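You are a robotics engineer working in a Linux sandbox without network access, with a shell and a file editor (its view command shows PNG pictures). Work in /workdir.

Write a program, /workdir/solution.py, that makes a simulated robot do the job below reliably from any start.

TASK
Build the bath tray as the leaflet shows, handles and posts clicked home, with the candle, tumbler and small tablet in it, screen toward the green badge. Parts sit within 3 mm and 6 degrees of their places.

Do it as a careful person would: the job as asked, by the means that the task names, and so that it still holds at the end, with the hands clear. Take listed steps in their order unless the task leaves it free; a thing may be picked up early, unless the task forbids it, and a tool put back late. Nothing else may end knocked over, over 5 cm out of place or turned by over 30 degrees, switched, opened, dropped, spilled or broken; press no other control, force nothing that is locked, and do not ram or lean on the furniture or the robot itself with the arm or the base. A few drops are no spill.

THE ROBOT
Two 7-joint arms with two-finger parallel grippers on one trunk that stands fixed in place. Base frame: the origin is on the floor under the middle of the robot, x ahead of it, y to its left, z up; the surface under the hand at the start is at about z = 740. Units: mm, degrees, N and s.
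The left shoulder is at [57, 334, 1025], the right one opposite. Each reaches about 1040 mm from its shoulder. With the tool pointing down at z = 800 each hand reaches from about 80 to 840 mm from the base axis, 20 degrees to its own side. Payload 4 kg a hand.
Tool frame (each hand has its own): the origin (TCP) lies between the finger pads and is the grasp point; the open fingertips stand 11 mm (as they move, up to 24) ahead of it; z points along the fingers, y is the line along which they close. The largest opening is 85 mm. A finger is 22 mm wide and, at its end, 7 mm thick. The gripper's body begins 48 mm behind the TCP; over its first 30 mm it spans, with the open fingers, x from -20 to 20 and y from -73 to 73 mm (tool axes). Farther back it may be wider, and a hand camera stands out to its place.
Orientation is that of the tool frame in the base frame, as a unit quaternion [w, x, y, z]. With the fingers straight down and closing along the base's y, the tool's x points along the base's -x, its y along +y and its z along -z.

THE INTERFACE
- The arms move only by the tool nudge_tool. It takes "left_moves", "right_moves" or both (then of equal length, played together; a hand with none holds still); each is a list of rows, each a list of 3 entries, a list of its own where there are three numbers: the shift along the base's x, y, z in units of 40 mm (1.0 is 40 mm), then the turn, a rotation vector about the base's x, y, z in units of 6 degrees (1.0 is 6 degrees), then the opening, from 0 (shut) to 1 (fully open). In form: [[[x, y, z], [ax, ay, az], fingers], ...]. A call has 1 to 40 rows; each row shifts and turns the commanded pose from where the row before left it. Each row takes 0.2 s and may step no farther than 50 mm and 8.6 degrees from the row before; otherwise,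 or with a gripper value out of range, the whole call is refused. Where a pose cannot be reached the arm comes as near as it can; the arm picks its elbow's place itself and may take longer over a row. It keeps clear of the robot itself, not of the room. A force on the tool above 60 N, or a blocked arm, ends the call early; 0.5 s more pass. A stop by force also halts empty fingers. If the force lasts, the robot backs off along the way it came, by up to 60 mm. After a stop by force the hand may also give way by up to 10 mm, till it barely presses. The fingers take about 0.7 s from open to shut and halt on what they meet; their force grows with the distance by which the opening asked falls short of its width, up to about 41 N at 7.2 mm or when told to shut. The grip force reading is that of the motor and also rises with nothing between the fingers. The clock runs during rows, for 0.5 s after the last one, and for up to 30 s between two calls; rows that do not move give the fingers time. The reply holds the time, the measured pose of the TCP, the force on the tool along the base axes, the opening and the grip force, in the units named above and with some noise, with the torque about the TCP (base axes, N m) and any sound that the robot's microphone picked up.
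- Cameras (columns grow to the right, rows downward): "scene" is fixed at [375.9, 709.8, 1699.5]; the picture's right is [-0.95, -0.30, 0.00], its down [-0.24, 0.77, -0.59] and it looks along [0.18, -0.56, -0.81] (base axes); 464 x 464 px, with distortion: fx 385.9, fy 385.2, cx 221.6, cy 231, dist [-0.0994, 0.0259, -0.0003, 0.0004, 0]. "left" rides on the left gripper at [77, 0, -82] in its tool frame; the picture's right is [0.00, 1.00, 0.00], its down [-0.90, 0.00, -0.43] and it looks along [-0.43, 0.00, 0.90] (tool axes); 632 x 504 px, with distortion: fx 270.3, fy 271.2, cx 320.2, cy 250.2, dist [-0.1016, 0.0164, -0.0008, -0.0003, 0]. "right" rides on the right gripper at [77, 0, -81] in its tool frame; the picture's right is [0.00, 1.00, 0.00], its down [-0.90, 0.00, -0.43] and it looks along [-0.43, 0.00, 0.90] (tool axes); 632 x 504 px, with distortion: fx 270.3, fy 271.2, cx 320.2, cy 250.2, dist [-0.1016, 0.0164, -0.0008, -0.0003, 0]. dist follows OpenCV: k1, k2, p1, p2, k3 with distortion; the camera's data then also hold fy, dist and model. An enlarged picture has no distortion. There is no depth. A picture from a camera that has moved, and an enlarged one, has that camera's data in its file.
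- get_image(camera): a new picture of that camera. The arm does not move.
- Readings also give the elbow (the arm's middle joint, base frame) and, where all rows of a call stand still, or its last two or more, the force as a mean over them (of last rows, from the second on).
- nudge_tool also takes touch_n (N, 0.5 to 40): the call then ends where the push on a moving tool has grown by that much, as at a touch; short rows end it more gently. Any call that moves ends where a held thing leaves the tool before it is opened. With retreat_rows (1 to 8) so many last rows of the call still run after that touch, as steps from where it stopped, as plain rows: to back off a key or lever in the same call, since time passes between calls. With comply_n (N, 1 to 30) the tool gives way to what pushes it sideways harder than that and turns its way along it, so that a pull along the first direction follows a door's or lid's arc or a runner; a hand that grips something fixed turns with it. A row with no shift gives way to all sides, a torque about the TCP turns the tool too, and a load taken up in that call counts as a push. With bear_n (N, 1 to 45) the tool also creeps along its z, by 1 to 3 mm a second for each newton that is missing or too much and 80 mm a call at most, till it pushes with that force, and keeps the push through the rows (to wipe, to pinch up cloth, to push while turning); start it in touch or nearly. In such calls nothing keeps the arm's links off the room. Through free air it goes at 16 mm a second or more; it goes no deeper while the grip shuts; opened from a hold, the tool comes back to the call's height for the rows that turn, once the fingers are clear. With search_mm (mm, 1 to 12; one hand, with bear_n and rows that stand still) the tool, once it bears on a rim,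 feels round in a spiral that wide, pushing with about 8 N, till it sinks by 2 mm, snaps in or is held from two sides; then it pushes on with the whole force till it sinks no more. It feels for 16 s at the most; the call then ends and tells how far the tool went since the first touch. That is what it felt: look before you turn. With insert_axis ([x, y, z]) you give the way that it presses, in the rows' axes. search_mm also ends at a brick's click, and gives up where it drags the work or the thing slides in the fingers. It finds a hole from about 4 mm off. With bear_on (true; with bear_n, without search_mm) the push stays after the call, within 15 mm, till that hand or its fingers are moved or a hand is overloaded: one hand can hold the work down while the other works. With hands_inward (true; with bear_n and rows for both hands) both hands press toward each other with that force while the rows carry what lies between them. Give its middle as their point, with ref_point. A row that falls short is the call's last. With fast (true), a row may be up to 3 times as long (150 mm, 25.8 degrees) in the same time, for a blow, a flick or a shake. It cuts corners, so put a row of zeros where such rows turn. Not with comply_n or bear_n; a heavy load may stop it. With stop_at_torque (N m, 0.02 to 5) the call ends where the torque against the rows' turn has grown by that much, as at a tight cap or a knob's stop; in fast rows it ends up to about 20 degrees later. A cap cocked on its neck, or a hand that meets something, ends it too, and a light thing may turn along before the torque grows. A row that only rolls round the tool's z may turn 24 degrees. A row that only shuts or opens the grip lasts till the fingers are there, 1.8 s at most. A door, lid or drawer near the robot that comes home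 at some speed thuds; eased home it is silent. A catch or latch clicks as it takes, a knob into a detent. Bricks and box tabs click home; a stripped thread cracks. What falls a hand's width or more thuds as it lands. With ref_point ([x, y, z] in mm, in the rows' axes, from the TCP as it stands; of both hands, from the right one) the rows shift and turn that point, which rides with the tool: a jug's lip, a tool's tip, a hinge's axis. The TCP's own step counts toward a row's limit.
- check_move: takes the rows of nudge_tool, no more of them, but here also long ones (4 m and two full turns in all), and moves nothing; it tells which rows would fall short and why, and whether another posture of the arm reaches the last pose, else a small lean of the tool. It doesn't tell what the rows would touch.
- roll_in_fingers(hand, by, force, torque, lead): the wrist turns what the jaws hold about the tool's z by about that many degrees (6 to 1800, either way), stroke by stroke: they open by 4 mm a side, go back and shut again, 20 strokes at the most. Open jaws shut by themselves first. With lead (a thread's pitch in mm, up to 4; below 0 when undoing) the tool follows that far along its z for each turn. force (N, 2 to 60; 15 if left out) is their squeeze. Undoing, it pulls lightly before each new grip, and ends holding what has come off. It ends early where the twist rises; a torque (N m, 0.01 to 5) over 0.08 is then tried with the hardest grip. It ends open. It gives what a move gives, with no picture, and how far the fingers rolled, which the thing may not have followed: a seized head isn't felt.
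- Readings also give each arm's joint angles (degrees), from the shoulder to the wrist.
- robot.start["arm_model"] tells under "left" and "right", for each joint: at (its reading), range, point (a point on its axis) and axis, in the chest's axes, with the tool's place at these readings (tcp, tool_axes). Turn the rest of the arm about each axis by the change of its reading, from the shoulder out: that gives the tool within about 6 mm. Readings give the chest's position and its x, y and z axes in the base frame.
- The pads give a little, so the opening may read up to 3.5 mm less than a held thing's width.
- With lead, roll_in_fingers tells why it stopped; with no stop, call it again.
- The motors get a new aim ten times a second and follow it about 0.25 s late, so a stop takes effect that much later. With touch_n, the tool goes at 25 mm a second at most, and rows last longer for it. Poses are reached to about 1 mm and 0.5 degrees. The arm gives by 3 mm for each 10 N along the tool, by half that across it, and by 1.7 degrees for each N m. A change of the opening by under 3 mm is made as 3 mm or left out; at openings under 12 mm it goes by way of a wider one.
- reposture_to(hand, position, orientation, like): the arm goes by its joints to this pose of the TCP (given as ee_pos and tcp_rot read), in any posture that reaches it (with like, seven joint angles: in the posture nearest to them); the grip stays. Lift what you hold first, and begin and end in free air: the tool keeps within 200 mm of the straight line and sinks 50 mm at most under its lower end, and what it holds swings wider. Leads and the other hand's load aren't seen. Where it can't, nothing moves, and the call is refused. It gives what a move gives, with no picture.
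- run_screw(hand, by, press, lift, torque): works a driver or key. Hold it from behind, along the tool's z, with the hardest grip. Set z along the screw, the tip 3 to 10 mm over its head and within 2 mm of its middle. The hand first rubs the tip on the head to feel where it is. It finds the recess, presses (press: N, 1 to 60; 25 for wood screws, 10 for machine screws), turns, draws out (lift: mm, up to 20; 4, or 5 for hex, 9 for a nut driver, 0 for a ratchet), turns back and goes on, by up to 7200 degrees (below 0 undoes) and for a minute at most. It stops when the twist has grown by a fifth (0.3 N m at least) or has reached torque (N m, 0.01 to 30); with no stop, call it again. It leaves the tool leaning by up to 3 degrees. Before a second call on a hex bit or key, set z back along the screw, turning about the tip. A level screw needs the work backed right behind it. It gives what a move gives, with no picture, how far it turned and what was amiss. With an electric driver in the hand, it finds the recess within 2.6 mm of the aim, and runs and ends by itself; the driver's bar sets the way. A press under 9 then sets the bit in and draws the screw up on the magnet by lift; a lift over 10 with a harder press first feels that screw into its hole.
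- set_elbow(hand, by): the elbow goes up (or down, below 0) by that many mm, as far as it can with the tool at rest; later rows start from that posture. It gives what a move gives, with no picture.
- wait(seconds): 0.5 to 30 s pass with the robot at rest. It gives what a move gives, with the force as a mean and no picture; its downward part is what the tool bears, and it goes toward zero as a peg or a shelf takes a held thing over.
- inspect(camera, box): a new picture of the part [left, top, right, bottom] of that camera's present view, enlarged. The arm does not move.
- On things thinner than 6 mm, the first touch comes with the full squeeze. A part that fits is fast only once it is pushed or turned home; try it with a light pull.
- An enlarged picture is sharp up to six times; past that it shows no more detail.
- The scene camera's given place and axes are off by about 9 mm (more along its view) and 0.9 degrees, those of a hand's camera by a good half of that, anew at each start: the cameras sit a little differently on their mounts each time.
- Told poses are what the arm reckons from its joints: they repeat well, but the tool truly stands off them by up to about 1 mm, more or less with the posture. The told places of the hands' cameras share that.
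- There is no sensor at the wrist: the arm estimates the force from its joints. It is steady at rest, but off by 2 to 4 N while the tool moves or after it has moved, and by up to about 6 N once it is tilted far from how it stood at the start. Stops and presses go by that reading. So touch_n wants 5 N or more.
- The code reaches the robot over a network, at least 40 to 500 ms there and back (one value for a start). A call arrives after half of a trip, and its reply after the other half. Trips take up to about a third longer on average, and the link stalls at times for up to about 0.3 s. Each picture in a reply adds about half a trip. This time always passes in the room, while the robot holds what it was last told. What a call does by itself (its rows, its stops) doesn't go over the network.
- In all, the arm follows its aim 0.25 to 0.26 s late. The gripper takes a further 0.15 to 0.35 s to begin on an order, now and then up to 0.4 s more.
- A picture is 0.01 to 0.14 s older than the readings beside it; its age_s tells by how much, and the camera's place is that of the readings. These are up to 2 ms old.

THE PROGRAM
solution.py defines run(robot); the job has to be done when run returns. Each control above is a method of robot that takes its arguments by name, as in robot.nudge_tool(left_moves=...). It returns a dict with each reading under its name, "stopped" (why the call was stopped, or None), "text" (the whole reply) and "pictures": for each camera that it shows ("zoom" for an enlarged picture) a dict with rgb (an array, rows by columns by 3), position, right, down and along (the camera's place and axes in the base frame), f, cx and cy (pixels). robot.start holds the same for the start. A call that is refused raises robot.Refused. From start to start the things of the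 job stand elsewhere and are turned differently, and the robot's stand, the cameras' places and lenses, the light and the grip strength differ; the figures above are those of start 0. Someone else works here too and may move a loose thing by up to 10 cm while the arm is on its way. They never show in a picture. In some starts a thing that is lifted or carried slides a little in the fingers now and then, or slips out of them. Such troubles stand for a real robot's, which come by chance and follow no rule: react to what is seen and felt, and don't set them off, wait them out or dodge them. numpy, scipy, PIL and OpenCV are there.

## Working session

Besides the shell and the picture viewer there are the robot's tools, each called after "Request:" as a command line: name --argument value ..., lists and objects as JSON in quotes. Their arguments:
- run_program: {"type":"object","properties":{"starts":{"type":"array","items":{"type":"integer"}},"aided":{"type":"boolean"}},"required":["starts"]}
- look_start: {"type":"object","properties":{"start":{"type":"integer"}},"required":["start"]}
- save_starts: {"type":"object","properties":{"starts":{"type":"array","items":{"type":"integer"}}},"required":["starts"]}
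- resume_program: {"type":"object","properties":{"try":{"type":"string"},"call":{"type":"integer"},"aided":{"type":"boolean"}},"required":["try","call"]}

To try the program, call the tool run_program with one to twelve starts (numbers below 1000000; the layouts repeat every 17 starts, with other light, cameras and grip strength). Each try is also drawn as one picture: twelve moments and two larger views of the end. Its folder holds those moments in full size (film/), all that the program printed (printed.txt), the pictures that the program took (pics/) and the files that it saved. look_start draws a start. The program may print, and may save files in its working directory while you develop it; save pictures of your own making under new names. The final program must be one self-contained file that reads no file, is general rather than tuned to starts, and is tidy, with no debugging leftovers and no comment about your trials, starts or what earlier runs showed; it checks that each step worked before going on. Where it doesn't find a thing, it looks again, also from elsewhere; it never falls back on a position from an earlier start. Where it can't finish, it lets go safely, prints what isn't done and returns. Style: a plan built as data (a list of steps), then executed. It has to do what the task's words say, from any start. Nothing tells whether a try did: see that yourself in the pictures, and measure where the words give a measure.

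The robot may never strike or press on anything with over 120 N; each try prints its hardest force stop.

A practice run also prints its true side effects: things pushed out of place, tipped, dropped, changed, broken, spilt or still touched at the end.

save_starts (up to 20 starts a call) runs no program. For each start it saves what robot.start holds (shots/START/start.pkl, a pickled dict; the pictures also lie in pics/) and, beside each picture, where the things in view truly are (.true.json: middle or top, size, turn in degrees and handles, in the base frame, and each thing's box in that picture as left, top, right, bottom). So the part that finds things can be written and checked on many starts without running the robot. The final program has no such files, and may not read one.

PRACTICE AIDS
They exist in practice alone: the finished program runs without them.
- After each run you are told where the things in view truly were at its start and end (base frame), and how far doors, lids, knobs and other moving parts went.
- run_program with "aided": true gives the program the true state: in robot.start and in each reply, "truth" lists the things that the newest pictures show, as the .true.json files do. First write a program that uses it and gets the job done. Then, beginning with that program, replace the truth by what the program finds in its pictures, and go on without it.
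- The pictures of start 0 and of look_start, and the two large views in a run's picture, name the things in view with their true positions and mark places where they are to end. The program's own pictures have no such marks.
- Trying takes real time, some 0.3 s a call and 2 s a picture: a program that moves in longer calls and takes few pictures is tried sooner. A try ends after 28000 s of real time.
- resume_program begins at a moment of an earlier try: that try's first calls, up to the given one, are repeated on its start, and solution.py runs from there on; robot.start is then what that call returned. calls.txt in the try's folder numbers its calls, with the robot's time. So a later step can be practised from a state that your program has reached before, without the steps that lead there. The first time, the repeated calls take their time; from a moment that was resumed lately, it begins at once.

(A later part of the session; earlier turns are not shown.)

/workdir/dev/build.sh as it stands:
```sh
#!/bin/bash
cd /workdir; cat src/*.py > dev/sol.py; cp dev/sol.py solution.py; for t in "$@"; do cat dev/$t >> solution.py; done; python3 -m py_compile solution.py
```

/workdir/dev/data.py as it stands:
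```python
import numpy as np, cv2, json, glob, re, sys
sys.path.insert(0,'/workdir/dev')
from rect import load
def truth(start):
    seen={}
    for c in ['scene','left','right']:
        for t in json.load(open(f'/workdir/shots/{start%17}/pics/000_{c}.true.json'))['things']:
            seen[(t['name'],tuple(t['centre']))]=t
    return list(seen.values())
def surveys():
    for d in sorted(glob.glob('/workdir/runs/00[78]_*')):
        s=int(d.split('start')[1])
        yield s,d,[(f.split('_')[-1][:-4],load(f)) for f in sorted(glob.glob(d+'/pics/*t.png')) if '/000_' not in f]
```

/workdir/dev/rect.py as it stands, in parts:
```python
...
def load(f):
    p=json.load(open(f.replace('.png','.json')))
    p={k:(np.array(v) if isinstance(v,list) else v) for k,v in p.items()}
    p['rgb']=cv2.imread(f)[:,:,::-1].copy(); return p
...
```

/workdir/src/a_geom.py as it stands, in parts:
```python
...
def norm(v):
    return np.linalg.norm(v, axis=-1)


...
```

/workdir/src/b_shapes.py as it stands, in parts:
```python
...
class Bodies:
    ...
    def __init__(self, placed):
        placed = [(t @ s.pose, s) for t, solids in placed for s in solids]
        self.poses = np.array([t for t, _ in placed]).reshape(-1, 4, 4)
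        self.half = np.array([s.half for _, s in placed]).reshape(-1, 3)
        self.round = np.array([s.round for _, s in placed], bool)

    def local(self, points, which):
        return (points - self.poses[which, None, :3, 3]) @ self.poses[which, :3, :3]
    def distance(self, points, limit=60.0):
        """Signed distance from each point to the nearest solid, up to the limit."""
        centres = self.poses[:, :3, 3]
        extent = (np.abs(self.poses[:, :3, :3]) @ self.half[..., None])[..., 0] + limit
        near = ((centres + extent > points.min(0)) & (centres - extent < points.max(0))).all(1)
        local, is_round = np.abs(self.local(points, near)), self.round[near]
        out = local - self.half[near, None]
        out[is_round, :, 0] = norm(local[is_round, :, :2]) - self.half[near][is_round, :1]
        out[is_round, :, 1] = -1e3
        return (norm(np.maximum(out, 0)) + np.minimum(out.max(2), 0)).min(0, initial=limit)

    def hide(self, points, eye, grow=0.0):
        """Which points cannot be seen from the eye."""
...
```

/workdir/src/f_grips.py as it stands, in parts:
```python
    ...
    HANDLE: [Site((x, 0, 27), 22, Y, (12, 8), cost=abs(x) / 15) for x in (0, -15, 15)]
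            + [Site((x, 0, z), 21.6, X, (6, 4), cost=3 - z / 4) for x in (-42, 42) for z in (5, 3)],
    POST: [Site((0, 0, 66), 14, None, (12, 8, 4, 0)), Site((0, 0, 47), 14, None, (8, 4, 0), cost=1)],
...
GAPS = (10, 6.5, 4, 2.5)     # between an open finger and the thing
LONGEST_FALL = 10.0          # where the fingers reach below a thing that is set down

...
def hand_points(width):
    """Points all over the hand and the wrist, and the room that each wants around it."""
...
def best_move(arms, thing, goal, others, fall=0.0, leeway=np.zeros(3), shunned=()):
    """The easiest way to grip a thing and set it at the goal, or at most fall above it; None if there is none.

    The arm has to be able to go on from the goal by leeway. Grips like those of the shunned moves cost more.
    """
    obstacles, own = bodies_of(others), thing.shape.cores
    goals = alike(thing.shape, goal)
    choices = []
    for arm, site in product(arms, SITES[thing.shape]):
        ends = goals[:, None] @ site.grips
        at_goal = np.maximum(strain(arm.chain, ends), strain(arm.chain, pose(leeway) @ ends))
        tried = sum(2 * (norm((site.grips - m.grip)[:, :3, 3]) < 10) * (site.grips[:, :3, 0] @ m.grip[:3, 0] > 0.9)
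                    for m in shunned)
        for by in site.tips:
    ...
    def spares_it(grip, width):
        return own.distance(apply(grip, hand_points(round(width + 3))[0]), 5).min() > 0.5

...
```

```bash
cd /workdir && cat src/h_build.py dev/t_log.py
```

```text
# ---------------------------------------------------------------- doing it

HIGH = 1040.0
SURVEY = ((540, 500, 90), (600, 500, 0), (540, 500, -90), (540, 150, -90), (600, 150, 0), (540, 150, 90))
IN_FINGERS = (6, 1, 6, 1.5, 6, 1.5)     # how far a held thing may be off its grip, along and about the tool's axes
LOOSELY = (6, 6, 6, 4, 4, 4)


def offset(shape, actual, wanted):
    """How far (mm) and by what angle a pose is off the one wanted."""
    distance = norm(apply(actual, shape.middle) - apply(wanted, shape.middle))
    if not shape.fold:
        return distance, angle(actual[:3, 2], wanted[:3, 2])
    return distance, min(norm(turn_between(actual, t)) for t in alike(shape, wanted))


class Builder:
    """Carries out the steps of the plan with whichever arm suits, while the other waits aside."""

    def __init__(self, robot):
        self.robot = robot
        self.arms = [Arm(robot, side) for side in ("left", "right")]
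        self.bench = None
        self.lost = []      # things that are no longer where they were last seen

    # moving

    def park(self, arm):
        aside = tool_down(480, arm.sign * 500, HIGH, 0)
        if norm((arm.aim - aside)[:3, 3]) > 5:
            self.travel(arm, aside, alone=False)

    def travel(self, arm, goal, opening=None, alone=True):
        """Takes a hand through free air to a pose."""
        if alone:
            self.park(self.arms[arm is self.arms[0]])
        obstacles = bodies_of(self.bench.without(arm.load) if self.bench else [])
        path = way_to(arm, goal, obstacles)
        if path is None:
            up, over = (arm.chain.within_reach(shifted(t, Z * max(0, HIGH + 40 - t[2, 3]))) for t in (arm.aim, goal))
            self.go(arm, glide(arm.aim, up))
            arm.reposture(over)
            path = way_to(arm, goal, obstacles)
        if path is None:
            raise Trouble("the arm finds no way there")
        if self.go(arm, path, opening, rest=1):
            raise Trouble("the arm was stopped on its way")
        if norm((arm.tool - goal)[:3, 3]) > 2.5 or norm(turn_between(arm.tool, goal)) > 1:
            arm.aim = arm.tool

    def go(self, arm, path, opening=None, **options):
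        """Plays a path and makes sure that the load is still in the fingers. Returns why the arm stopped early."""
        stop = arm.play(path, opening, **options)
        if arm.load and arm.width < arm.opening + 1.0:
            thing, arm.load = arm.load, None
            thing.pose = arm.tool @ arm.hold
            self.lose(thing)
            raise Trouble("it slipped out of the fingers")
        return stop

    def ease_down(self, arm, goal):
        """Lowers the load to a pose in short steps, each of which makes up for what the last one missed."""
        lead, twist = np.zeros((2, 3))
        wanted = arm.aim @ arm.hold
        for height in (4, 2, 1, 0.5, 0):
            miss, askew = (wanted - arm.tool @ arm.hold)[:3, 3] * (1, 1, 0), turn_between(arm.tool @ arm.hold, wanted)
            if height < 2 and norm(miss) < 0.5 and norm(askew) < 0.5:
                return
            lead += (1 if height == 4 else 0.8) * miss.clip(-3, 3)
            twist += 0.5 * askew.clip(-1, 1) * (norm(askew) > 0.35)
            wanted = shifted(goal, Z * height)
            self.go(arm, glide(arm.aim, nudged(wanted, pose(wanted[:3, 3]), np.r_[lead, twist]) @ inverse(arm.hold), step=10))

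    # finding things

    def survey(self):
        """Looks over the table, measures where the cameras sit on the hands, and finds the frame and the parts."""
        pictures = []
        for arm in self.arms:
            arm.reposture(tool_down(540, arm.sign * 500, HIGH, arm.sign * 90))
        for arm in self.arms:
            for x, y, camera in SURVEY:
                self.travel(arm, arm.chain.within_reach(tool_down(x, arm.sign * y, HIGH, arm.sign * camera)), 85, alone=False)
                pictures.append(arm.snapshot())
            self.park(arm)
        views = [View(*picture) for picture in pictures]
        frames = [Thing(FRAME, t) for t in propose(views, FRAME, FRAME.resting(UPRIGHT), [], count=1)]
        if not frames:
            raise Trouble("the frame is not to be seen")
        slats = propose(views, PLAIN_SLAT, PLAIN_SLAT.resting(UPRIGHT), frames, count=5)
        for arm in self.arms:
            calibrate(arm.camera, [v for v in views if v.camera is arm.camera], frames + [Thing(PLAIN_SLAT, t) for t in slats])
        views = [View(*picture) for picture in pictures]
        bench = Bench(frames[0])
        if not bench.measure_tray(views):
            raise Trouble("the frame is not to be seen")
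        bench.find(views, LEAFLET_ITEM, ((bench.frame.middle[0] + 200, 1150), WORKTOP[1]))
        self.bench = bench
        self.take_stock(views, WORKTOP, [])
        self.face_badge()

    def face_badge(self):
        """Turns the frame's model so that its x points away from the green badge."""
        frame = self.bench.frame
        for by in (0, 180) if frame.pose[0, 0] > 0 else (180, 180):
            frame.pose = spun(frame, by)
            side = apply(frame.pose, list(product([-86], range(-12, 13, 3), range(10, 19, 2))))
            arm = self.look_from(apply(frame.pose, (-190, 0, 290)), side.mean(0))
            view = arm.look(side)
            if view.sample(view.colour("green"), view.project(side)[0]).mean() > 0.25:
                return
        raise Trouble("the badge is not to be seen")

    def look_from(self, eye, target, arms=None):
        """Takes a hand's camera about to a point, with a target in its view. Returns the arm."""
        choices = []
        for arm, camera in product(arms or self.arms, range(0, 360, 15)):
            tool = tool_down(0, 0, 0, camera)
            wanted = shifted(tool, eye - (tool @ arm.camera.mount)[:3, 3])
            tool = arm.chain.within_reach(wanted, spare=15)
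            seen = apply(inverse(tool), target) - arm.camera.mount[:3, 3]
            aside = abs(np.degrees(np.arctan2(-seen[0], seen[2])) - 12) / 12 + abs(np.degrees(np.arctan2(seen[1], seen[2]))) / 40
            choices.append((strain(arm.chain, tool) + norm((tool - wanted)[:3, 3]) / 25 + aside
                            + norm((tool - arm.aim)[:3, 3]) / 500 + norm(turn_between(arm.aim, tool)) / 300, arm, tool))
        _, arm, tool = min(choices, key=lambda choice: choice[0])
        self.travel(arm, tool, 85)
        return arm

    def lose(self, *things):
        for thing in things:
            self.lost.append(thing)
            self.bench.forget(thing)

    def look_around(self, centre):
        """Views of a spot from three sides."""
        arm = min(self.arms, key=lambda a: norm(a.chain.shoulder - centre) + norm(a.aim[:3, 3] - centre) / 4)
        centre = np.r_[centre[:2], TABLE]
        return [self.look_from(centre + side * 100 + Z * 290, centre, [arm]).look() for side in circle(3)]

    def take_stock(self, views, area, shapes):
        """Checks the known things against the views and looks in them for missing ones; for some shapes any way up."""
        bench = self.bench
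        bench.measure_tray(views)
        for thing in bench.gone(views):
            bench.forget(thing)
            shapes = shapes + [thing.shape]
        for item in KIT:
            if item.shape is not POST:
                bench.find(views, item, area)
        for item in KIT:
            if bench.missing(item) and item.shape in shapes:
                bench.find_tumbled(views, item.shape, area)

    def search(self, shape, centre=None):
        """Looks for the missing things of a shape: about where one was last seen, then all over the table."""
        item = next(item for item in KIT if item.shape is shape)
        spots = [np.array([x, y, TABLE]) for y in (480, 160, -160, -480) for x in (400, 700)]
        if centre is not None:
            spots = [centre] + sorted(spots, key=lambda spot: norm(spot - centre))
        for spot in spots:
            if self.bench.missing(item):
                self.take_stock(self.look_around(spot), [(c - 220, c + 220) for c in spot[:2]], [shape])

    # handling

    def choose(self, step, shunned):
        """The next move for a step, and whether it ends at the step's place."""
        bench = self.bench
        goal = bench.frame.pose @ step.place
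        parts = sorted(bench.loose(step.shape), key=lambda t: t.middle @ bench.frame.pose[:3, 1])
        rank = sum(s.shape is step.shape and not s.part and s.place[1, 3] < step.place[1, 3] for s in PLAN)
        parts.insert(0, parts.pop(min(rank, len(parts) - 1)))
        parts.sort(key=lambda t: (np.abs(apply(inverse(bench.frame.pose), t.points)[:, :2]) > (86, 275)).any(1).all())
        top = 2 * step.shape.middle
        leeway = apply(bench.frame.pose @ step.final, top) - apply(goal, top)
        for part in parts:
            move = best_move(self.arms, part, goal, bench.without(part), leeway=leeway, shunned=shunned)
            if move:
                return move, True
            move = best_relay(self.arms, bench, part, goal, shunned)
            if move:
                return move, False
        raise Trouble("no grip suits it as it lies")

    def confirm(self, arm, thing):
        """Looks whether a thing and those around it still are where they were seen, and brings its pose up to date."""
        views, bench = [arm.look()], self.bench
        for seen in [thing.carrier, thing] if thing.carrier else [thing]:
            if seen.carrier:
                views.append(arm.look(seen.points))
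            result = fit(views, seen, bench.things, (3, 1.5, 1.2) if seen.carrier else (12, 3, 1.5, 1.2), (20, 20, 1, 0.5, 0.5, 10))
            if result.support < 0.4 or not marked(views, Thing(seen.shape, result.pose)):
                self.lose(seen)
                break
            shift = (apply(result.pose, seen.shape.middle) - seen.middle) * (1, 1, 0)
            bench.move(seen, shifted(spun(seen, turn_between(seen.pose, result.pose)[2]), shift))
        self.lose(*bench.gone(views[:1]))
        if self.lost:
            raise Trouble("things are no longer where they were")

    def pick(self, move):
        arm, thing, site = move.arm, move.thing, move.site
        self.travel(arm, arm.chain.within_reach(move.grasp()[0] @ pose(-Z * 50)), site.width + 2 * move.gap)
        self.confirm(arm, thing)
        entry, grasp = move.grasp()
        self.go(arm, glide(arm.aim, arm.chain.within_reach(entry @ pose(-Z * 36))))
        if self.go(arm, glide(arm.aim, entry, step=5), touch_n=10):
            self.go(arm, glide(arm.aim, arm.aim @ pose(-Z * 40)))
            self.lose(thing.carrier or thing)
            raise Trouble("the fingers met something on their way to it")
        if norm((grasp - entry)[:3, 3]) > 5:
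            self.go(arm, glide(entry, grasp, step=5), site.width + 10)
        self.go(arm, [grasp], site.width - site.squeeze, rest=4)
        if not max(site.width - 4.5, arm.opening + 1.0) < arm.width < site.width + 2.5:
            self.let_go(arm, site.width + 2 * move.gap)
            self.lose(thing.carrier or thing)
            raise Trouble("the fingers did not close on it")
        arm.load, arm.hold, thing.carrier = thing, inverse(arm.tool) @ thing.pose @ move.tip, None
        self.go(arm, glide(arm.aim, arm.chain.within_reach(shifted(arm.aim, Z * 24)), step=8))

    def let_go(self, arm, opening=None):
        """Opens the fingers as far as there is room and draws the hand back."""
        if arm.load:
            arm.load.pose = arm.tool @ arm.hold
        if opening is None:
            gap = widest_gap(shifted(arm.tool, Z * 1.5), arm.width + 1, bodies_of(self.bench.without(arm.load)), GAPS[1:])
            opening = arm.width + 2 + 2 * (gap or GAPS[-1])
        arm.load = None
        self.go(arm, [], opening, rest=2)
        self.go(arm, glide(arm.aim, arm.aim @ pose(-Z * 20), step=10)
                + [arm.chain.within_reach(arm.aim @ pose(-Z * 50))], rest=1)

    def measure_load(self, arm, views, reaches=(10, 3, 1.5, 1.2)):
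        """Finds how the load lies in the fingers. Returns whether the views showed it well enough."""
        thing, tool = arm.load, views[0].tool
        thing.pose = tool @ arm.hold
        result = fit(views, thing, [], reaches, IN_FINGERS, tool @ pose(Z * 12))
        if result.support > 0.3:
            thing.pose, arm.hold = result.pose, inverse(tool) @ result.pose
        return result.support > 0.3

    def set_down(self, arm, goal):
        """Lowers the load to a pose, or till it touches, and lets it go."""
        self.travel(arm, shifted(goal, Z * 30) @ inverse(arm.hold))
        self.measure_load(arm, [arm.look()])
        end = goal @ inverse(arm.hold)
        self.go(arm, glide(arm.aim, shifted(end, Z * 18), step=10))
        if self.go(arm, glide(arm.aim, shifted(end, -Z * 1.5), step=2), touch_n=8):
            self.go(arm, [shifted(arm.aim, Z * 0.5)])
        self.let_go(arm)

    def insert(self, move, step):
        """Lines the load up with its place, by sight, and lowers it till it is seated."""
        arm, thing, bench = move.arm, move.thing, self.bench
        place = inverse(bench.frame.pose) @ move.goal

        def above(height):
            return shifted(bench.frame.pose @ place, Z * height) @ inverse(arm.hold)

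        def measure(close):
            views = [arm.look()]
            if close and not thing.shape.fold:
                views.append(arm.look(apply(arm.tool @ arm.hold, 1.5 * thing.shape.corners - 0.7 * thing.shape.middle)))
            if not self.measure_load(arm, views):
                raise Trouble("it cannot be made out in the fingers")
            if not bench.measure_tray(views):
                raise Trouble("the tray cannot be made out")
            return (thing.pose - bench.frame.pose @ place)[2, 3]

        self.travel(arm, above(step.sink + 22))
        measure(False)
        for attempt in range(3):
            self.go(arm, glide(arm.aim, above(step.sink + 9), step=10), rest=1)
            measure(True)
            self.ease_down(arm, above(step.sink + 1.5) @ arm.hold)
            self.go(arm, glide(arm.aim, shifted(arm.aim, Z * (above(-3) - arm.aim)[2, 3]), step=1.5), touch_n=12)
            if step.clicks:
                self.go(arm, [], rest=8, bear_n=30, insert_axis=[0, 0, -1])
                arm.aim = shifted(arm.aim, Z * (arm.tool - arm.aim)[2, 3])
            if measure(False) < 2.5:
                break
        else:
            self.go(arm, glide(arm.aim, above(step.sink + 22), step=10))
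            raise Trouble("it does not go into its seat")
        self.go(arm, [shifted(arm.aim, Z * ((arm.tool - arm.aim)[2, 3] + 0.3))])
        if step.lean:
            self.lean_back(arm, step)
        else:
            self.let_go(arm)
        thing.pose, thing.carrier, step.part = bench.frame.pose @ step.final, bench.frame, thing

    def lean_back(self, arm, step):
        """Lets the upright load sink back between the loosened fingers till it leans on its rest."""
        tray, top = self.bench.frame.pose, 2 * step.shape.middle
        arm.load = None
        self.go(arm, [], 22, rest=2)
        self.go(arm, [shifted(arm.aim, (tray @ step.place)[:3, :3] @ (turn(-X * lean) @ top - top) * 0.92)
                      for lean in np.linspace(0, step.lean, 14)])
        self.let_go(arm, 50)

    def check(self, arm, step):
        """Looks at a placed part. Returns how far and by what angle it is off its place."""
        views = [arm.look()]
        self.bench.measure_tray(views)
        result = fit(views, step.part, self.bench.things, (8, 3, 1.5, 1.2), LOOSELY)
        return offset(step.shape, result.pose, self.bench.frame.pose @ step.final)

    def attempt(self, step, shunned):
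        """Takes a part to its place, or one move nearer to it."""
        while self.lost:
            thing = self.lost.pop()
            self.search(thing.shape, thing.middle)
        if not self.bench.loose(step.shape):
            self.search(step.shape)
        if not self.bench.loose(step.shape):
            raise Trouble("it is not to be seen")
        move, final = self.choose(step, shunned)
        arm, thing, carrier = move.arm, move.thing, move.thing.carrier
        self.pick(move)
        origin = thing.pose
        try:
            if final:
                self.insert(move, step)
                self.check(arm, step)
            else:
                self.set_down(arm, move.goal)
                thing.pose = planar(*thing.middle[:2], 0) @ thing.shape.resting(move.goal[:3, :3])
        except Trouble:
            if arm.load:
                shunned.append(move)
                self.set_down(arm, origin @ move.tip)
                thing.pose, thing.carrier = origin, carrier
            raise

    def carry_out(self, step):
        """Returns why the step could not be done, or None."""
        shunned, why = [], None
        for _ in range(4):
            try:
                self.attempt(step, shunned)
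            except (Trouble, self.robot.Refused) as trouble:
                why = str(trouble)
            if step.part:
                return None
        return why


def run(robot):
    builder = Builder(robot)
    builder.survey()
    for step in PLAN:
        why = builder.carry_out(step)
        if why:
            print(f"Not done: {step}: {why}.")
    for arm in builder.arms:
        builder.park(arm)


# ---- dev logging
import pickle, time, traceback, re as _re
_F=open('log.txt','w'); _S={'t':0,'n':0,'pic':0,'k':0}; _REC=[]
def log(*a): print(f"[{_S['n']} {_S['t']:.0f}]",*a,file=_F,flush=True)
def _r(v,n=1): return np.round(np.asarray(v,float),n).tolist()
class _Robot:
    def __init__(s,r):
        s.r=r; s.start=r.start; s.Refused=r.Refused; s.f=open('rec.pkl','wb'); s.rec('start',{},r.start)
    def rec(s,name,kw,rep):
        d=dict(rep); d['pictures']={k:{a:b for a,b in p.items() if a!='rgb'} for k,p in (rep.get('pictures') or {}).items()}
        pickle.dump((name,kw,d),s.f); s.f.flush()
    def __getattr__(s,name):
        def call(**kw):
            _S['n']+=1
            try: rep=getattr(s.r,name)(**kw)
            except s.Refused as e: log('REFUSED',name,e); s.rec(name,kw,{'refused':str(e)}); raise
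            s.rec(name,kw,rep); _S['t']=rep.get('t') or _S['t']
            if name not in('get_image','inspect'):
                h=kw.get('hand') or ('left' if 'left_moves' in kw else 'right')
                ex=[l for l in rep['text'].split('\n') if l and not l.startswith(('left_','right_','chest','t:')) and 'allow a turn' not in l]
                o={k:v for k,v in kw.items() if 'moves' not in k and k not in('orientation','like','position','hand')}
                log('  .',h[0],name[:3],len(kw.get(h+'_moves',[])),o or '',_r(rep[h+'_ee_pos']),'F',_r(rep[h+'_force'],0),'w',rep[h+'_width'],rep['stopped'] or '',' '.join(ex)[:300])
            return rep
        return call
def _draw(view,things):
    im=view.rgb[:,:,::-1].astype(np.uint8).copy(); eye=view.eye[:3,3]
    for t in things:
        at,out,ol=t.shape.seen_edges(apply(inverse(t.pose),eye)); at=apply(t.pose,at); k=view.shows(at)
        for (x,y),o in zip(view.project(at[k])[0].round().astype(int),ol[k]): im[y:y+2,x:x+2]=(0,0,255) if o else (0,255,0)
    return im
_fit=fit
def fit(views,thing,others,*a,**k):
    f=_fit(views,thing,others,*a,**k); who=traceback.extract_stack(limit=2)[0].name
    if len(views)<=3 and who not in('find','add','<listcomp>','find_tumbled') and (who!='gone' or f.support<0.4 and f.count>20):
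        d=apply(f.pose,thing.shape.middle)-thing.middle
        log('  fit',who,thing.shape.name,f'sup {f.support:.2f} n {f.count} dbt {f.doubt:.2f} d',_r(d),'r',_r(turn_between(thing.pose,f.pose)),'at',_r(f.pose[:3,3]))
        if thing.shape is not FRAME or f.support<0.5:
            cv2.imwrite(f"f{_S['n']:03d}_{thing.shape.name.split()[-1]}.jpg",np.hstack([cv2.resize(_draw(v,[Thing(thing.shape,f.pose)]),(712,584)) for v in views]))
    return f
def _wrap(cls,name,before=None,after=None):
    old=getattr(cls,name)
    def new(self,*a,**k):
        if before: log(name.upper(),before(self,*a,**k))
        try: r=old(self,*a,**k)
        except Trouble as e:
            if not getattr(e,'seen',0): log('TROUBLE',name,e); e.seen=1
            raise
        if after: log(name.upper(),'->',after(self,r))
        return r
    setattr(cls,name,new)
_wrap(Builder,'survey',None,lambda s,r:[(t.shape.name,*_r(t.middle,0)) for t in s.bench.things])
_wrap(Builder,'carry_out',lambda s,st:str(st))
_wrap(Builder,'pick',lambda s,m:f"{m.arm.side} {m.thing.shape.name} at {_r(m.thing.middle,0)} site {m.site.point} tilt {angle(m.grasp()[1][:3,2],-Z):.0f} tip {angle(m.tip[:3,2],Z):.0f} gap {m.gap} cost {m.cost:.1f} to {_r(m.goal[:3,3],0)}")
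for _n in('insert','set_down','search','press'):
    if hasattr(Builder,_n): _wrap(Builder,_n,lambda *a,**k:'')
_wrap(Builder,'choose'); _wrap(Builder,'check',None,lambda s,r:_r(r))
_run=run
def run(robot):
    try: _run(robot if type(robot).__name__=='Replay' else _Robot(robot))
    except Exception: log(traceback.format_exc()); print('EXC',traceback.format_exc()[-200:])
    log('END')
_wrap(Builder,'take_stock',lambda s,v,a,sh:[x.name for x in sh],lambda s,r:['missing']+[i.shape.name for i in KIT if s.bench.missing(i)]+['last',s.bench.things[-1].shape.name,_r(s.bench.things[-1].middle),_r(s.bench.things[-1].pose[:3,2],2)])
```

```bash
cd /workdir && cat dev/sec.sh && dev/sec.sh runs/014_start68 "post (right)" 60 230; echo ------; dev/sec.sh runs/014_start68 "back bar" 60 230
```

```text
#!/bin/bash
# sec.sh run "step pattern" [maxlines] [cut]
awk -v p="CARRY_OUT $2" '/CARRY_OUT/{on=index($0,p)>0} on' /workdir/runs/$1*/log.txt | head -${3:-60} | sed 's/stopped in row \([0-9]*\) ([a-z]* hand): the force on the tool changed.*/TOUCH \1/; s/\.0\([],]\)/\1/g; s/, /,/g' | cut -c1-${4:-200}
------awk: fatal: cannot open file `/workdir/runs/runs/014_start68*/log.txt' for reading: No such file or directory
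awk: fatal: cannot open file `/workdir/runs/runs/014_start68*/log.txt' for reading: No such file or directory
```

```bash
cd /workdir && dev/sec.sh 014_start68 "post (right)" 60 230; echo ------; dev/sec.sh 014_start68 "back bar" 60 230
```

```text
[298 672] CARRY_OUT post (right)
[298 672] PICK right post at [706,-13,794] site (0,0,66) tilt 15 tip 0 gap 10 cost 1.2 to [559,-54,782]
[299 677]   . l nud 16  [479.8,499.9,1023.3] F [0,-2,-1] w 28.7  
[300 683]   . r nud 20  [691.9,-21.2,872.9] F [1,-3,3] w 33.7  
[301 683]   fit confirm post block sup 0.74 n 122 dbt 0.67 d [0.3,-2.7,0.3] r [0,0.1,0.8] at [712.4,14,740.3]
[302 683]   fit confirm post sup 0.92 n 172 dbt 0.88 d [-1.5,0.4,0] r [-0,-0.1,0] at [705,-15.1,747]
[303 685]   . r nud 1  [694.4,-22.3,859.8] F [-0,-2,3] w 33.7  
[304 688]   . r nud 8 {'touch_n': 10} [702.6,-16.9,825.1] F [-1,-2,3] w 33.7  
[305 690]   . r nud 5  [702.6,-16.7,824.4] F [-1,-2,3] w 13.6  
[306 691]   . r nud 3  [702.2,-17.1,849.2] F [-1,-2,3] w 13.6  
[306 691] INSERT 
[307 692]   . l nud 2  [479.9,499,1040] F [0,-1,-2] w 28.7  
[308 695]   . r nud 9  [556.3,-56.3,897.3] F [0,-2,2] w 13.6  
[309 695]   fit measure_load post sup 1.00 n 19 dbt 3.58 d [0.6,0.2,0.8] r [-0.1,0.6,0] at [558.7,-54.3,820.7]
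[309 695]   fit measure_tray frame sup 0.88 n 1176 dbt 0.12 d [0.2,-0,-0.2] r [-0,0,-0] at [535.2,11.9,739.8]
[310 697]   . r nud 3  [555.8,-56.5,883.6] F [0,0,2] w 13.6  
[312 697]   fit measure_load post sup 0.88 n 56 dbt 2.76 d [2.8,0.8,2] r [0.2,-1.5,-0] at [563.1,-53.4,809.1]
[312 697]   fit measure_tray frame sup 0.89 n 1326 dbt 0.10 d [0.2,-0.1,0.3] r [-0,0,-0] at [535.4,11.8,740.1]
[313 699]   . r nud 1  [554.4,-56.8,878.2] F [1,-0,2] w 13.6  
[314 700]   . r nud 1  [554.4,-56.8,877.6] F [1,-0,4] w 13.6  
[315 703]   . r nud 16 {'touch_n': 12} [554.7,-56.5,877.5] F [2,-2,3] w 13.6 TOUCH 8
[316 705]   . r nud 9 {'bear_n': 30,'insert_axis': [0,0,-1]} [560.5,-53.7,874.8] F [2,-1,29] w 13.6  
[317 705]   fit measure_load post sup 0.54 n 40 dbt 3.39 d [3.2,0.9,-4.2] r [0.2,-2.3,-0.1] at [572.7,-49,796.1]
[317 705]   fit measure_tray frame sup 0.88 n 1068 dbt 0.12 d [0.1,0.2,-0.1] r [-0,0,0] at [535.6,12,740]
[318 708]   . r nud 3  [556.2,-56.1,874.8] F [3,-1,11] w 13.6  
[320 708]   fit measure_load post sup 0.93 n 64 dbt 3.26 d [-3.7,-0.5,2] r [-0.7,1.6,0.3] at [559.8,-53.3,797.6]
[320 708]   fit measure_tray frame sup 0.89 n 1401 dbt 0.10 d [-0.1,-0,-0.2] r [-0,-0,-0] at [535.4,12,739.8]
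[321 710]   . r nud 1  [555.5,-57.1,875] F [0,-1,22] w 13.6  
[322 711]   . r nud 1  [556,-56.6,874.8] F [-0,-1,24] w 13.6  
[323 712]   . r nud 1  [555.9,-56.7,874.8] F [1,0,23] w 13.6  
[324 713]   . r nud 1  [555.6,-56.9,874.8] F [2,1,23] w 13.6  
[325 714]   . r nud 1  [556,-56.6,874.8] F [3,2,24] w 13.6  
[326 718]   . r nud 14 {'touch_n': 12} [552.7,-57.7,849.8] F [0,-1,20] w 13.6  
[327 720]   . r nud 9 {'bear_n': 30,'insert_axis': [0,0,-1]} [554.3,-56.7,842] F [-1,-1,28] w 13.6  
[328 720]   fit measure_load post sup 0.32 n 40 dbt 5.46 d [-0,1.7,0.5] r [2.1,0.4,0.1] at [558.2,-50.2,765.4]
[328 720]   fit measure_tray frame sup 0.87 n 896 dbt 0.12 d [0.1,0.2,0.3] r [-0,-0,0] at [535.5,12.2,740.1]
[329 722]   . r nud 1  [554.2,-57.6,841.2] F [-1,-1,26] w 13.6  
[330 725]   . r nud 3  [554,-57.7,841.2] F [0,-2,2] w 28.7  
[331 726]   . r nud 5  [541.4,-67.9,873.1] F [1,-2,3] w 28.7  
[332 726]   fit measure_tray frame sup 0.89 n 1128 dbt 0.11 d [-0,0.2,-0.3] r [-0,0,-0] at [535.5,12.4,739.8]
[332 726]   fit check post sup 0.38 n 84 dbt 4.97 d [1.7,-0.5,-0.6] r [2.3,0.7,-0] at [560.7,-52.6,781.2]
[332 726] CHECK -> [1.9,2.4]
------
[350 760] CARRY_OUT back bar (middle)
[350 760] PICK right back bar at [702,-391,747] site (0,0,7.0) tilt 0 tip 0 gap 10 cost 0.2 to [561,11,866]
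[351 767]   . r nud 28  [701.8,-389.1,817] F [-1,-0,2] w 41.1  
[352 767]   fit confirm back bar sup 0.98 n 128 dbt 0.63 d [-0.9,0.9,-0.3] r [-0.1,-0,-0] at [701.5,-389.9,739.7]
[353 769]   . r nud 1  [701.4,-388.4,803.6] F [0,-2,2] w 41.1  
[354 771]   . r nud 8 {'touch_n': 10} [701.7,-388.5,766.7] F [-0,-2,3] w 41.1  
[355 774]   . r nud 5  [701.8,-388.5,767.1] F [-1,-2,3] w 20.1  
[356 775]   . r nud 3  [701.5,-388.9,791.4] F [-0,-1,-0] w 20.1  
[356 775] INSERT 
[357 782]   . r nud 28  [560.5,11.7,926.5] F [2,-2,1] w 20.1  
[358 782]   fit measure_load back bar sup 0.95 n 98 dbt 0.67 d [-0.6,0.7,0] r [-0,-0,0.1] at [560.6,13.6,899.4]
[358 782]   fit measure_tray frame sup 0.89 n 791 dbt 0.21 d [-0.4,-0,-0.6] r [-0,0,-0] at [535.8,11.7,739.6]
[359 784]   . r nud 3  [560.6,10.8,912.9] F [2,-1,2] w 20.1  
[360 784]   fit measure_load back bar sup 0.95 n 98 dbt 0.60 d [-0,-0,0] r [0,-0.1,0] at [560.7,12.7,885.9]
[360 784]   fit measure_tray frame sup 0.89 n 786 dbt 0.20 d [0.1,0.2,-0.1] r [-0,0,0] at [535.8,12,739.5]
[361 785]   . r nud 1  [561,9.3,908.3] F [2,-1,1] w 20.1  
[362 786]   . r nud 1  [560,10.2,906.5] F [2,-2,1] w 20.1  
[363 788]   . r nud 1  [561,9.5,905.5] F [3,-1,2] w 20.1  
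[364 791]   . r nud 11 {'touch_n': 12} [561.2,9.7,893.7] F [-2,-2,6] w 20.1  
[365 791]   fit measure_load back bar sup 0.99 n 97 dbt 0.64 d [0,0.2,-0.4] r [-0.2,-0,0] at [561.3,12,866.3]
[365 791]   fit measure_tray frame sup 0.89 n 768 dbt 0.18 d [-0.1,-0.3,-0] r [-0,0,0] at [535.7,11.6,739.5]
[366 792]   . r nud 1  [560.9,9.6,894.3] F [-0,-2,2] w 20.1  
[367 794]   . r nud 3  [561,9.5,894.8] F [-0,-1,2] w 34.9  
[368 796]   . r nud 5  [561.1,9.4,945.4] F [-1,-2,3] w 34.9  
[369 796]   fit measure_tray frame sup 0.83 n 1160 dbt 0.16 d [0.3,0.1,0.3] r [-0,0,-0] at [536,11.7,739.8]
[369 796]   fit check back bar sup 0.60 n 122 dbt 2.08 d [1.9,-1.4,-3] r [3.6,0.2,1.5] at [562.9,10.5,862.9]
[369 796] CHECK -> [3.8,3.9]
```

```bash
cd /workdir && grep -n -B3 -A1 "snap" runs/014_start*/log.txt | grep -v fit | cut -c1-220; dev/sec.sh 014_start75 "post (right)" 30 200 | tail -16; cat dev/rec.py dev/t13.py dev/all13.sh
```

```text
runs/014_start68/log.txt-371-[290 659]   . l nud 1  [558.6, 79.0, 880.9] F [-1.0, -0.0, 0.0] w 13.9  
runs/014_start68/log.txt-372-[291 660]   . l nud 1  [558.9, 80.1, 878.0] F [-2.0, -1.0, 0.0] w 13.9  
runs/014_start68/log.txt-373-[292 664]   . l nud 16 {'touch_n': 12} [559.0, 79.6, 861.9] F [-4.0, 0.0, 11.0] w 13.9  
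runs/014_start68/log.txt:374:[293 666]   . l nud 9 {'bear_n': 30, 'insert_axis': [0, 0, -1]} [561.2, 78.2, 854.9] F [-6.0, 0.0, 27.0] w 13.9  heard: snap
--
runs/014_start75/log.txt-248-[193 363]   . r nud 1  [494.1, -270.7, 820.9] F [2.0, -0.0, -0.0] w 22.0  
runs/014_start75/log.txt-249-[194 364]   . r nud 1  [493.1, -272.1, 820.5] F [1.0, -0.0, 0.0] w 22.0  
runs/014_start75/log.txt-250-[195 367]   . r nud 11 {'touch_n': 12} [493.4, -271.4, 808.3] F [1.0, 1.0, 9.0] w 22.0  
runs/014_start75/log.txt:251:[196 369]   . r nud 9 {'bear_n': 30, 'insert_axis': [0, 0, -1]} [493.3, -271.1, 806.9] F [-5.0, 1.0, 30.0] w 22.0  heard: snap
--
runs/014_start75/log.txt-335-[260 492]   . l nud 1  [540.1, 51.3, 885.6] F [0.0, 3.0, 2.0] w 13.9  
runs/014_start75/log.txt-336-[261 493]   . l nud 1  [539.7, 51.2, 883.3] F [0.0, 2.0, 2.0] w 13.9  
runs/014_start75/log.txt-337-[262 496]   . l nud 15 {'touch_n': 12} [539.3, 51.3, 863.2] F [-2.0, 3.0, 5.0] w 13.9  
runs/014_start75/log.txt:338:[263 499]   . l nud 9 {'bear_n': 30, 'insert_axis': [0, 0, -1]} [541.9, 50.4, 843.9] F [-2.0, 4.0, 20.0] w 13.9  heard: snap
--
runs/014_start75/log.txt-368-[286 529]   . r nud 1  [526.9, -75.1, 877.9] F [0.0, 1.0, 0.0] w 13.9  
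runs/014_start75/log.txt-369-[287 530]   . r nud 1  [527.7, -73.8, 878.1] F [0.0, 0.0, -0.0] w 13.9  
runs/014_start75/log.txt-370-[288 534]   . r nud 14 {'touch_n': 12} [528.7, -74.2, 862.9] F [-2.0, -1.0, 11.0] w 13.9  
runs/014_start75/log.txt:371:[289 536]   . r nud 9 {'bear_n': 30, 'insert_axis': [0, 0, -1]} [531.1, -74.1, 840.9] F [0.0, -3.0, 19.0] w 13.9  heard: snap
[279 523]   fit measure_tray frame sup 0.86 n 1311 dbt 0.12 d [0.2,0.2,-1.5] r [-0,0,0.1] at [506.1,-9.1,739]
[280 525]   . r nud 3  [527.1,-74.1,885.3] F [0,-0,-1] w 13.9  
[282 525]   fit measure_load post sup 0.81 n 96 dbt 3.05 d [0.1,0.1,0.2] r [-0.2,0.3,-0] at [526.8,-75.5,806.1]
[282 525]   fit measure_tray frame sup 0.88 n 1659 dbt 0.10 d [0.1,0.2,-0] r [-0,0,-0] at [506.2,-8.9,739]
[283 527]   . r nud 1  [527.3,-75.2,882] F [0,-1,0] w 13.9  
[284 528]   . r nud 1  [528.2,-74.7,880.3] F [-0,0,0] w 13.9  
[285 528]   . r nud 1  [528,-75.1,878.4] F [0,1,0] w 13.9  
[286 529]   . r nud 1  [526.9,-75.1,877.9] F [0,1,0] w 13.9  
[287 530]   . r nud 1  [527.7,-73.8,878.1] F [0,0,-0] w 13.9  
[288 534]   . r nud 14 {'touch_n': 12} [528.7,-74.2,862.9] F [-2,-1,11] w 13.9  
[289 536]   . r nud 9 {'bear_n': 30,'insert_axis': [0,0,-1]} [531.1,-74.1,840.9] F [0,-3,19] w 13.9  heard: snap
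[290 536]   fit measure_load post sup 0.61 n 39 dbt 5.06 d [-2.4,-0.6,0.1] r [-2.4,5.2,-0.1] at [525.3,-77.4,762]
[290 536]   fit measure_tray frame sup 0.86 n 1004 dbt 0.12 d [0.2,-0,0.4] r [-0,0,-0] at [506.4,-8.9,739.4]
[291 537]   . r nud 1  [531,-74.2,840.7] F [1,-3,19] w 13.9  
[292 539]   . r nud 3  [531.2,-74.2,840.5] F [2,-1,-0] w 28.8  
[293 541]   . r nud 5  [527.6,-73.5,878.7] F [0,-1,0] w 28.8  
from cal import *
def records(d):
    f=open(d+'/rec.pkl','rb'); out=[]
    while True:
        try: out.append(pickle.load(f))
        except EOFError: return out
def toolof(r,h):
    w,x,y,z=r[h+'_tcp_rot']; return pose(r[h+'_ee_pos'],Rotation.from_quat([x,y,z,w]).as_matrix())
if __name__=='__main__':
    R=records(sys.argv[1]); h=sys.argv[2]; lo,hi=map(int,sys.argv[3:5]); told=inverse(toolof(R[0][2],h))@camera_pose(R[0][2]['pictures'][h]); aim=None
    for i,(n,kw,r) in enumerate(R):
        if n=='reposture_to' and kw['hand']==h:
            w,x,y,z=kw['orientation']; aim=pose(kw['position'],Rotation.from_quat([x,y,z,w]).as_matrix())
        if h+'_moves' in kw:
            for s,t,o in kw[h+'_moves']: aim=pose(aim[:3,3]+40*np.array(s),turn(6*np.array(t))@aim[:3,:3])
        if h+'_moves' in kw or kw.get('hand')==h: T=toolof(r,h)
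        elif kw.get('camera')==h: T=camera_pose(list(r['pictures'].values())[0])@inverse(told)
        else: continue
        if lo<=i<=hi: print(i,n[:5],aim[:3,3].round(1),'err',(T-aim)[:3,3].round(1),turn_between(aim,T).round(2),'STOP' if r.get('stopped') else '')
        if r.get('stopped'): aim=T
from cal import *
class FA:
    def __init__(s,st,h): s.chain=Chain(st,h); s.side=h
for s in map(int,sys.argv[1:]):
    if not os.path.exists(f'bench_{s}.pkl'): continue
    B=bench(s); st=pickle.load(open(f'/workdir/shots/{s}/start.pkl','rb')); arms=[FA(st,h) for h in ('left','right')]
    B.outline=cv2.convexHull(np.vstack([B.outline[:,0]]+[t.middle[:2] for t in B.things if t.shape is not LEAFLET]).astype(np.float32))
    out=[]; t0=time.time()
    def d(m):
        tl=angle(m.grasp()[1][:3,2],-Z); tp=angle(m.tip[:3,2],Z)
        return f"{m.arm.side[0]}"+(f"{tl:.0f}" if tl>1 else '')+(f"t{tp:.0f}" if tp else '')+(f"x{m.site.point[0]}" if m.site.point[0] else '')+(f"g{m.gap}" if m.gap<10 else '')
    for step in PLAN:
        goal=B.frame.pose@step.place; lee=B.frame.pose[:3,0]*55*(step.lean>0); tag=step.shape.name.split()[-1][:3]+':'
        for _ in range(2):
            ms=[m for m in (best_move(arms,t,goal,B.without(t),leeway=lee) for t in B.loose(step.shape)) if m]
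            if ms: m=min(ms,key=lambda m:m.cost+norm(m.thing.middle-goal[:3,3])/200); tag+=d(m); m.thing.pose=goal; m.thing.carrier=B.frame; break
            t=min(B.loose(step.shape),key=lambda t:norm(t.middle-goal[:3,3]),default=None); m=t and best_relay(arms,B,t,goal)
            if not m: tag+='FAIL'; break
            tag+=d(m)+f'f{m.goal[2,3]-740:.0f}>'; t.pose=m.goal.copy(); t.pose[2,3]=740
        out.append(tag)
    print(s,f'{time.time()-t0:.0f}s',' '.join(out),flush=True)
export OMP_NUM_THREADS=1 OPENBLAS_NUM_THREADS=1
(python3 t13.py 0 1 2 3 4 5 6 7 > o1.txt 2>&1 & python3 t13.py 8 9 10 11 12 13 14 15 16 > o2.txt 2>&1; wait); cat o1.txt o2.txt
```

```bash
cd /workdir && ls runs/014_start68/pics | sed -n '1,4p;200,204p'; ls runs/014_start68/*post.jpg; cat dev/cal.py dev/vz.py dev/mont.py; du -sh runs; df -h /workdir | tail -1
```

```text
000_left.json
000_left.png
000_right.json
000_right.png
359_right.png
361_right.json
361_right.png
362_zoom.json
362_zoom.png
runs/014_start68/f280_post.jpg
runs/014_start68/f286_post.jpg
runs/014_start68/f289_post.jpg
runs/014_start68/f294_post.jpg
runs/014_start68/f298_post.jpg
runs/014_start68/f302_post.jpg
runs/014_start68/f309_post.jpg
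runs/014_start68/f312_post.jpg
runs/014_start68/f317_post.jpg
runs/014_start68/f320_post.jpg
runs/014_start68/f328_post.jpg
runs/014_start68/f332_post.jpg
from vz import *
import pickle,os
def views(s,d,pics):
    C=cams(d); f=f'/workdir/dev/cal_{s}.pkl'
    if not os.path.exists(f):
        V=[View(p,C[h],85) for h,p in pics]
        fr=Thing(FRAME,propose(V,FRAME,FRAME.resting(np.eye(3)),[],count=1)[0])
        sl=propose(V,PLAIN_SLAT,PLAIN_SLAT.resting(np.eye(3)),[fr],count=5)
        for h in C: calibrate(C[h],[v for v in V if v.camera is C[h]],[fr]+[Thing(PLAIN_SLAT,p) for p in sl])
        pickle.dump(({h:C[h].mount for h in C},fr.pose),open(f,'wb'))
    m,fp=pickle.load(open(f,'rb'))
    for h in C: C[h].mount=m[h]
    return [View(p,C[h],85) for h,p in pics],Thing(FRAME,fp)
SHAPES={v.name:v for v in list(globals().values()) if isinstance(v,Shape)}
def bench(s):
    L=pickle.load(open(f'/workdir/dev/bench_{s%17}.pkl','rb')); th=[Thing(SHAPES[n],p) for n,p,c in L]
    for t,(n,p,c) in zip(th,L): t.carrier=None if c is None else th[c]
    B=Bench(th[0]); B.things=th; return B
def crop(v,things,p,r=75,size=300):
    u,d=v.project(np.array(p,float)); h=int(r*v.matrix[0,0]/d); sc=max(1,int(np.ceil(size/2/h)))
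    im=draw(v,things,sc); M=np.array([[1,0,-(u[0]-h)*sc],[0,1,-(u[1]-h)*sc]],float)*size/(2*h*sc)
    return cv2.warpAffine(im,M,(size,size))
def bestviews(V,p,n): return sorted([v for v in V if v.shows(np.array([p],float))[0]],key=lambda v:norm(v.eye[:3,3]-p))[:n]
import sys; sys.path.insert(0,'/workdir/dev')
from data import *; from sol import *; from mont import mont
import time
NOM=pose((77,0,-81),np.array([[0,1,0],[-0.9031,0,-0.4294],[-0.4294,0,0.9031]]).T); NOM[:3,:3]=Rotation.from_matrix(NOM[:3,:3]).as_matrix()
def cams(d):
    out={}
    for s in ('left','right'):
        p=load(f'{d}/pics/000_{s}.png'); out[s]=Camera(p,camera_pose(p)@inverse(NOM))
    return out
def draw(view,things,scale=1,hide=True,mask=True):
    im=cv2.resize(view.rgb[:,:,::-1].astype(np.uint8),None,fx=scale,fy=scale,interpolation=cv2.INTER_CUBIC)
    if mask:
        c,_=cv2.findContours(cv2.resize(view.free,None,fx=scale,fy=scale),cv2.RETR_LIST,cv2.CHAIN_APPROX_SIMPLE); cv2.drawContours(im,c,-1,(255,128,0),1)
    eye=view.eye[:3,3]
    for t in things:
        at,out,ol=t.shape.seen_edges(apply(inverse(t.pose),eye)); at=apply(t.pose,at)
        k=~bodies_of(o for o in things if o is not t).hide(at+2*unit(eye-at),eye,.5) if hide else np.ones(len(at),bool)
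        for u,o in zip(view.project(at[k])[0],ol[k]):
            x,y=np.round((u+.5)*scale-.5).astype(int)
            if 0<=x<im.shape[1]-1 and 0<=y<im.shape[0]-1: im[y:y+2,x:x+2]=(0,0,255) if o else (0,255,0)
    return im
def desc(T): return f"{T[:3,3].round(1)} yaw {heading(T[:3,0]):.1f} tilt {angle(T[:3,2],Z):.1f}"
def ray(v,u):
    d=np.array([(u[0]-v.matrix[0,2])/v.matrix[0,0],(u[1]-v.matrix[1,2])/v.matrix[1,1],1]); return v.eye[:3,3],unit(v.eye[:3,:3]@d)
def tri(*obs):
    A=np.zeros((3,3));b=np.zeros(3);R=[ray(v,u) for v,u in obs]
    for o,d in R: P=np.eye(3)-np.outer(d,d);A+=P;b+=P@o
    p=np.linalg.solve(A,b); return p.round(1),[round(float(norm(np.cross(p-o,d))),2) for o,d in R]
def onz(v,u,z):
    o,d=ray(v,u); return (o+d*(z-o[2])/d[2]).round(1)
_View=View
def View(p,c,w,tool=None): return _View(p,c,w,camera_pose(p)@inverse(c.told) if tool is None else tool)
import sys, cv2, numpy as np
def mont(files, out, cols=3, scale=1.0):
    ims=[cv2.imread(f) if isinstance(f,str) else f for f in files]
    ims=[cv2.resize(i,None,fx=scale,fy=scale,interpolation=cv2.INTER_CUBIC if scale>1 else cv2.INTER_AREA) for i in ims]
    h=max(i.shape[0] for i in ims); w=max(i.shape[1] for i in ims)
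    rows=(len(ims)+cols-1)//cols
    M=np.zeros((rows*h,cols*w,3),np.uint8)
    for k,i in enumerate(ims):
        M[(k//cols)*h:(k//cols)*h+i.shape[0],(k%cols)*w:(k%cols)*w+i.shape[1]]=i
    cv2.imwrite(out,M)
if __name__=='__main__':
    mont(sys.argv[4:],sys.argv[1],int(sys.argv[2]),float(sys.argv[3]))
448M	runs
/dev/vda        252G  1.9G   80G   3% /
```

View /workdir/runs/014_start68/f312_post.jpg

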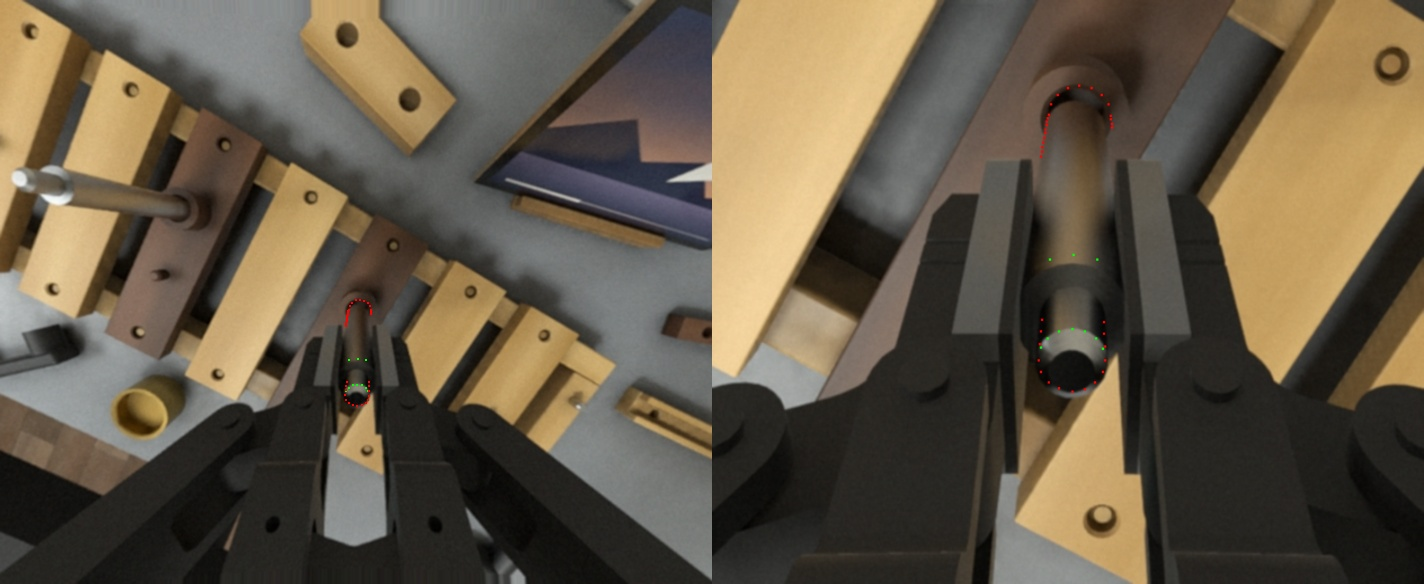

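```bash
cd /workdir && python3 - <<'E'
import json,glob
f=sorted(glob.glob('shots/3/pics/*.true.json'))
print(f)
for g in f[:3]:
    d=json.load(open(g)); print(type(d), len(d)); 
d=json.load(open(f[1])); print(json.dumps(d)[:900])
names=set()
for g in glob.glob('shots/*/pics/*.true.json'):
    d=json.load(open(g)); d=d if isinstance(d,list) else d.get('things')
    names|={(t['name'],tuple(t.get('size',()))) for t in d}
print(sorted(names))
E
ls runs/014_start68/pics | sed -n '5,14p'; grep -n "get_image" runs/014_start68/calls.txt | head -3
```

```text
['shots/3/pics/000_left.true.json', 'shots/3/pics/000_right.true.json', 'shots/3/pics/000_scene.true.json']
<class 'dict'> 2
<class 'dict'> 2
<class 'dict'> 2
{"time_s": 0.0, "things": [{"name": "bath tray frame", "centre": [545.0, 100.0, 759.0], "size": [550.0, 172.0, 39.0], "yaw": -90.0, "tilt": 0, "foot_top_z": [740.0, 779.0], "box": [207, 249, 573, 349]}, {"name": "peg slat", "centre": [465.0, 548.0, 751.0], "size": [44.0, 176.0, 23.0], "yaw": -1.0, "tilt": 0, "foot_top_z": [740.0, 763.0], "box": [598, 238, 649, 265]}, {"name": "plain slat", "centre": [470.0, -320.0, 747.0], "size": [44.0, 176.0, 14.0], "yaw": 7.0, "tilt": 0, "foot_top_z": [740.0, 754.0], "box": [67, 236, 181, 277]}, {"name": "socket slat", "centre": [593.0, 535.0, 755.0], "size": [44.0, 176.0, 30.0], "yaw": -1.0, "tilt": 0, "foot_top_z": [740.0, 770.0], "box": [562, 300, 649, 330]}, {"name": "plain slat", "centre": [385.0, 480.0, 747.0], "size": [44.0, 176.0, 14.0], "yaw": 5.0, "tilt": 0, "foot_top_z": [740.0, 754.0], "box": [580, 188, 649, 226]}, {"name": "socket slat", 
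[('back bar', (180.0, 20.0, 14.0)), ('bath tray frame', (550.0, 172.0, 39.0)), ('grooved ledge', (180.0, 26.0, 20.0)), ('peg slat', (44.0, 176.0, 23.0)), ('plain slat', (44.0, 176.0, 14.0)), ('small tablet', (200.0, 7.0, 135.0)), ('socket slat', (44.0, 176.0, 30.0)), ('tray handle', (22.0, 112.0, 33.0)), ('tumbler', (55.0, 54.0, 88.0)), ('tumbler holder', (59.0, 59.0, 27.0)), ('votive candle', (38.0, 38.0, 46.0)), ('votive dish', (48.0, 48.0, 25.0))]
000_scene.json
000_scene.png
006_left.json
006_left.png
009_left.json
009_left.png
011_left.json
011_left.png
014_left.json
014_left.png
4:4 25.1 s get_image
6:6 29.4 s get_image
8:8 33.7 s get_image
```

```bash
cd /workdir && python3 - <<'E'
import re
def sub(f,a,b,n=1):
    s=open(f).read(); assert a in s,(f,a); open(f,'w').write(s.replace(a,b,n))
f='src/b_shapes.py'
sub(f,"""        self.round = np.array([s.round for _, s in placed], bool)
""","""        self.round = np.array([s.round for _, s in placed], bool)
        self.bevel = np.array([s.bevel for _, s in placed], float)
""")
sub(f,"""        out[is_round, :, 1] = -1e3
        return (norm(np.maximum(out, 0)) + np.minimum(out.max(2), 0)).min(0, initial=limit)
""","""        out[is_round, :, 1] = -1e3
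        out += self.bevel[near, None, None]
        return (norm(np.maximum(out, 0)) + np.minimum(out.max(2), 0) - self.bevel[near, None]).min(0, initial=limit)
""")
f='src/f_grips.py'
sub(f,"for x in (-42, 42) for z in (5, 3)]","for x in (-42, 42) for z in (5, 3, 1.5, 0)]")
sub(f,"LONGEST_FALL = 10.0 ","LONGEST_FALL = 13.0 ")
sub(f,"thing.shape.cores","thing.shape.bodies")
sub(f,"hand_points(round(width + 3))[0]), 5).min() > 0.5","hand_points(round(width + 4))[0]), 5).min() > 1.2")
E
dev/build.sh && cd dev && time ./all13.sh
```

```text
bash: ./all13.sh: Permission denied

real	0m0.000s
user	0m0.000s
sys	0m0.000s
```

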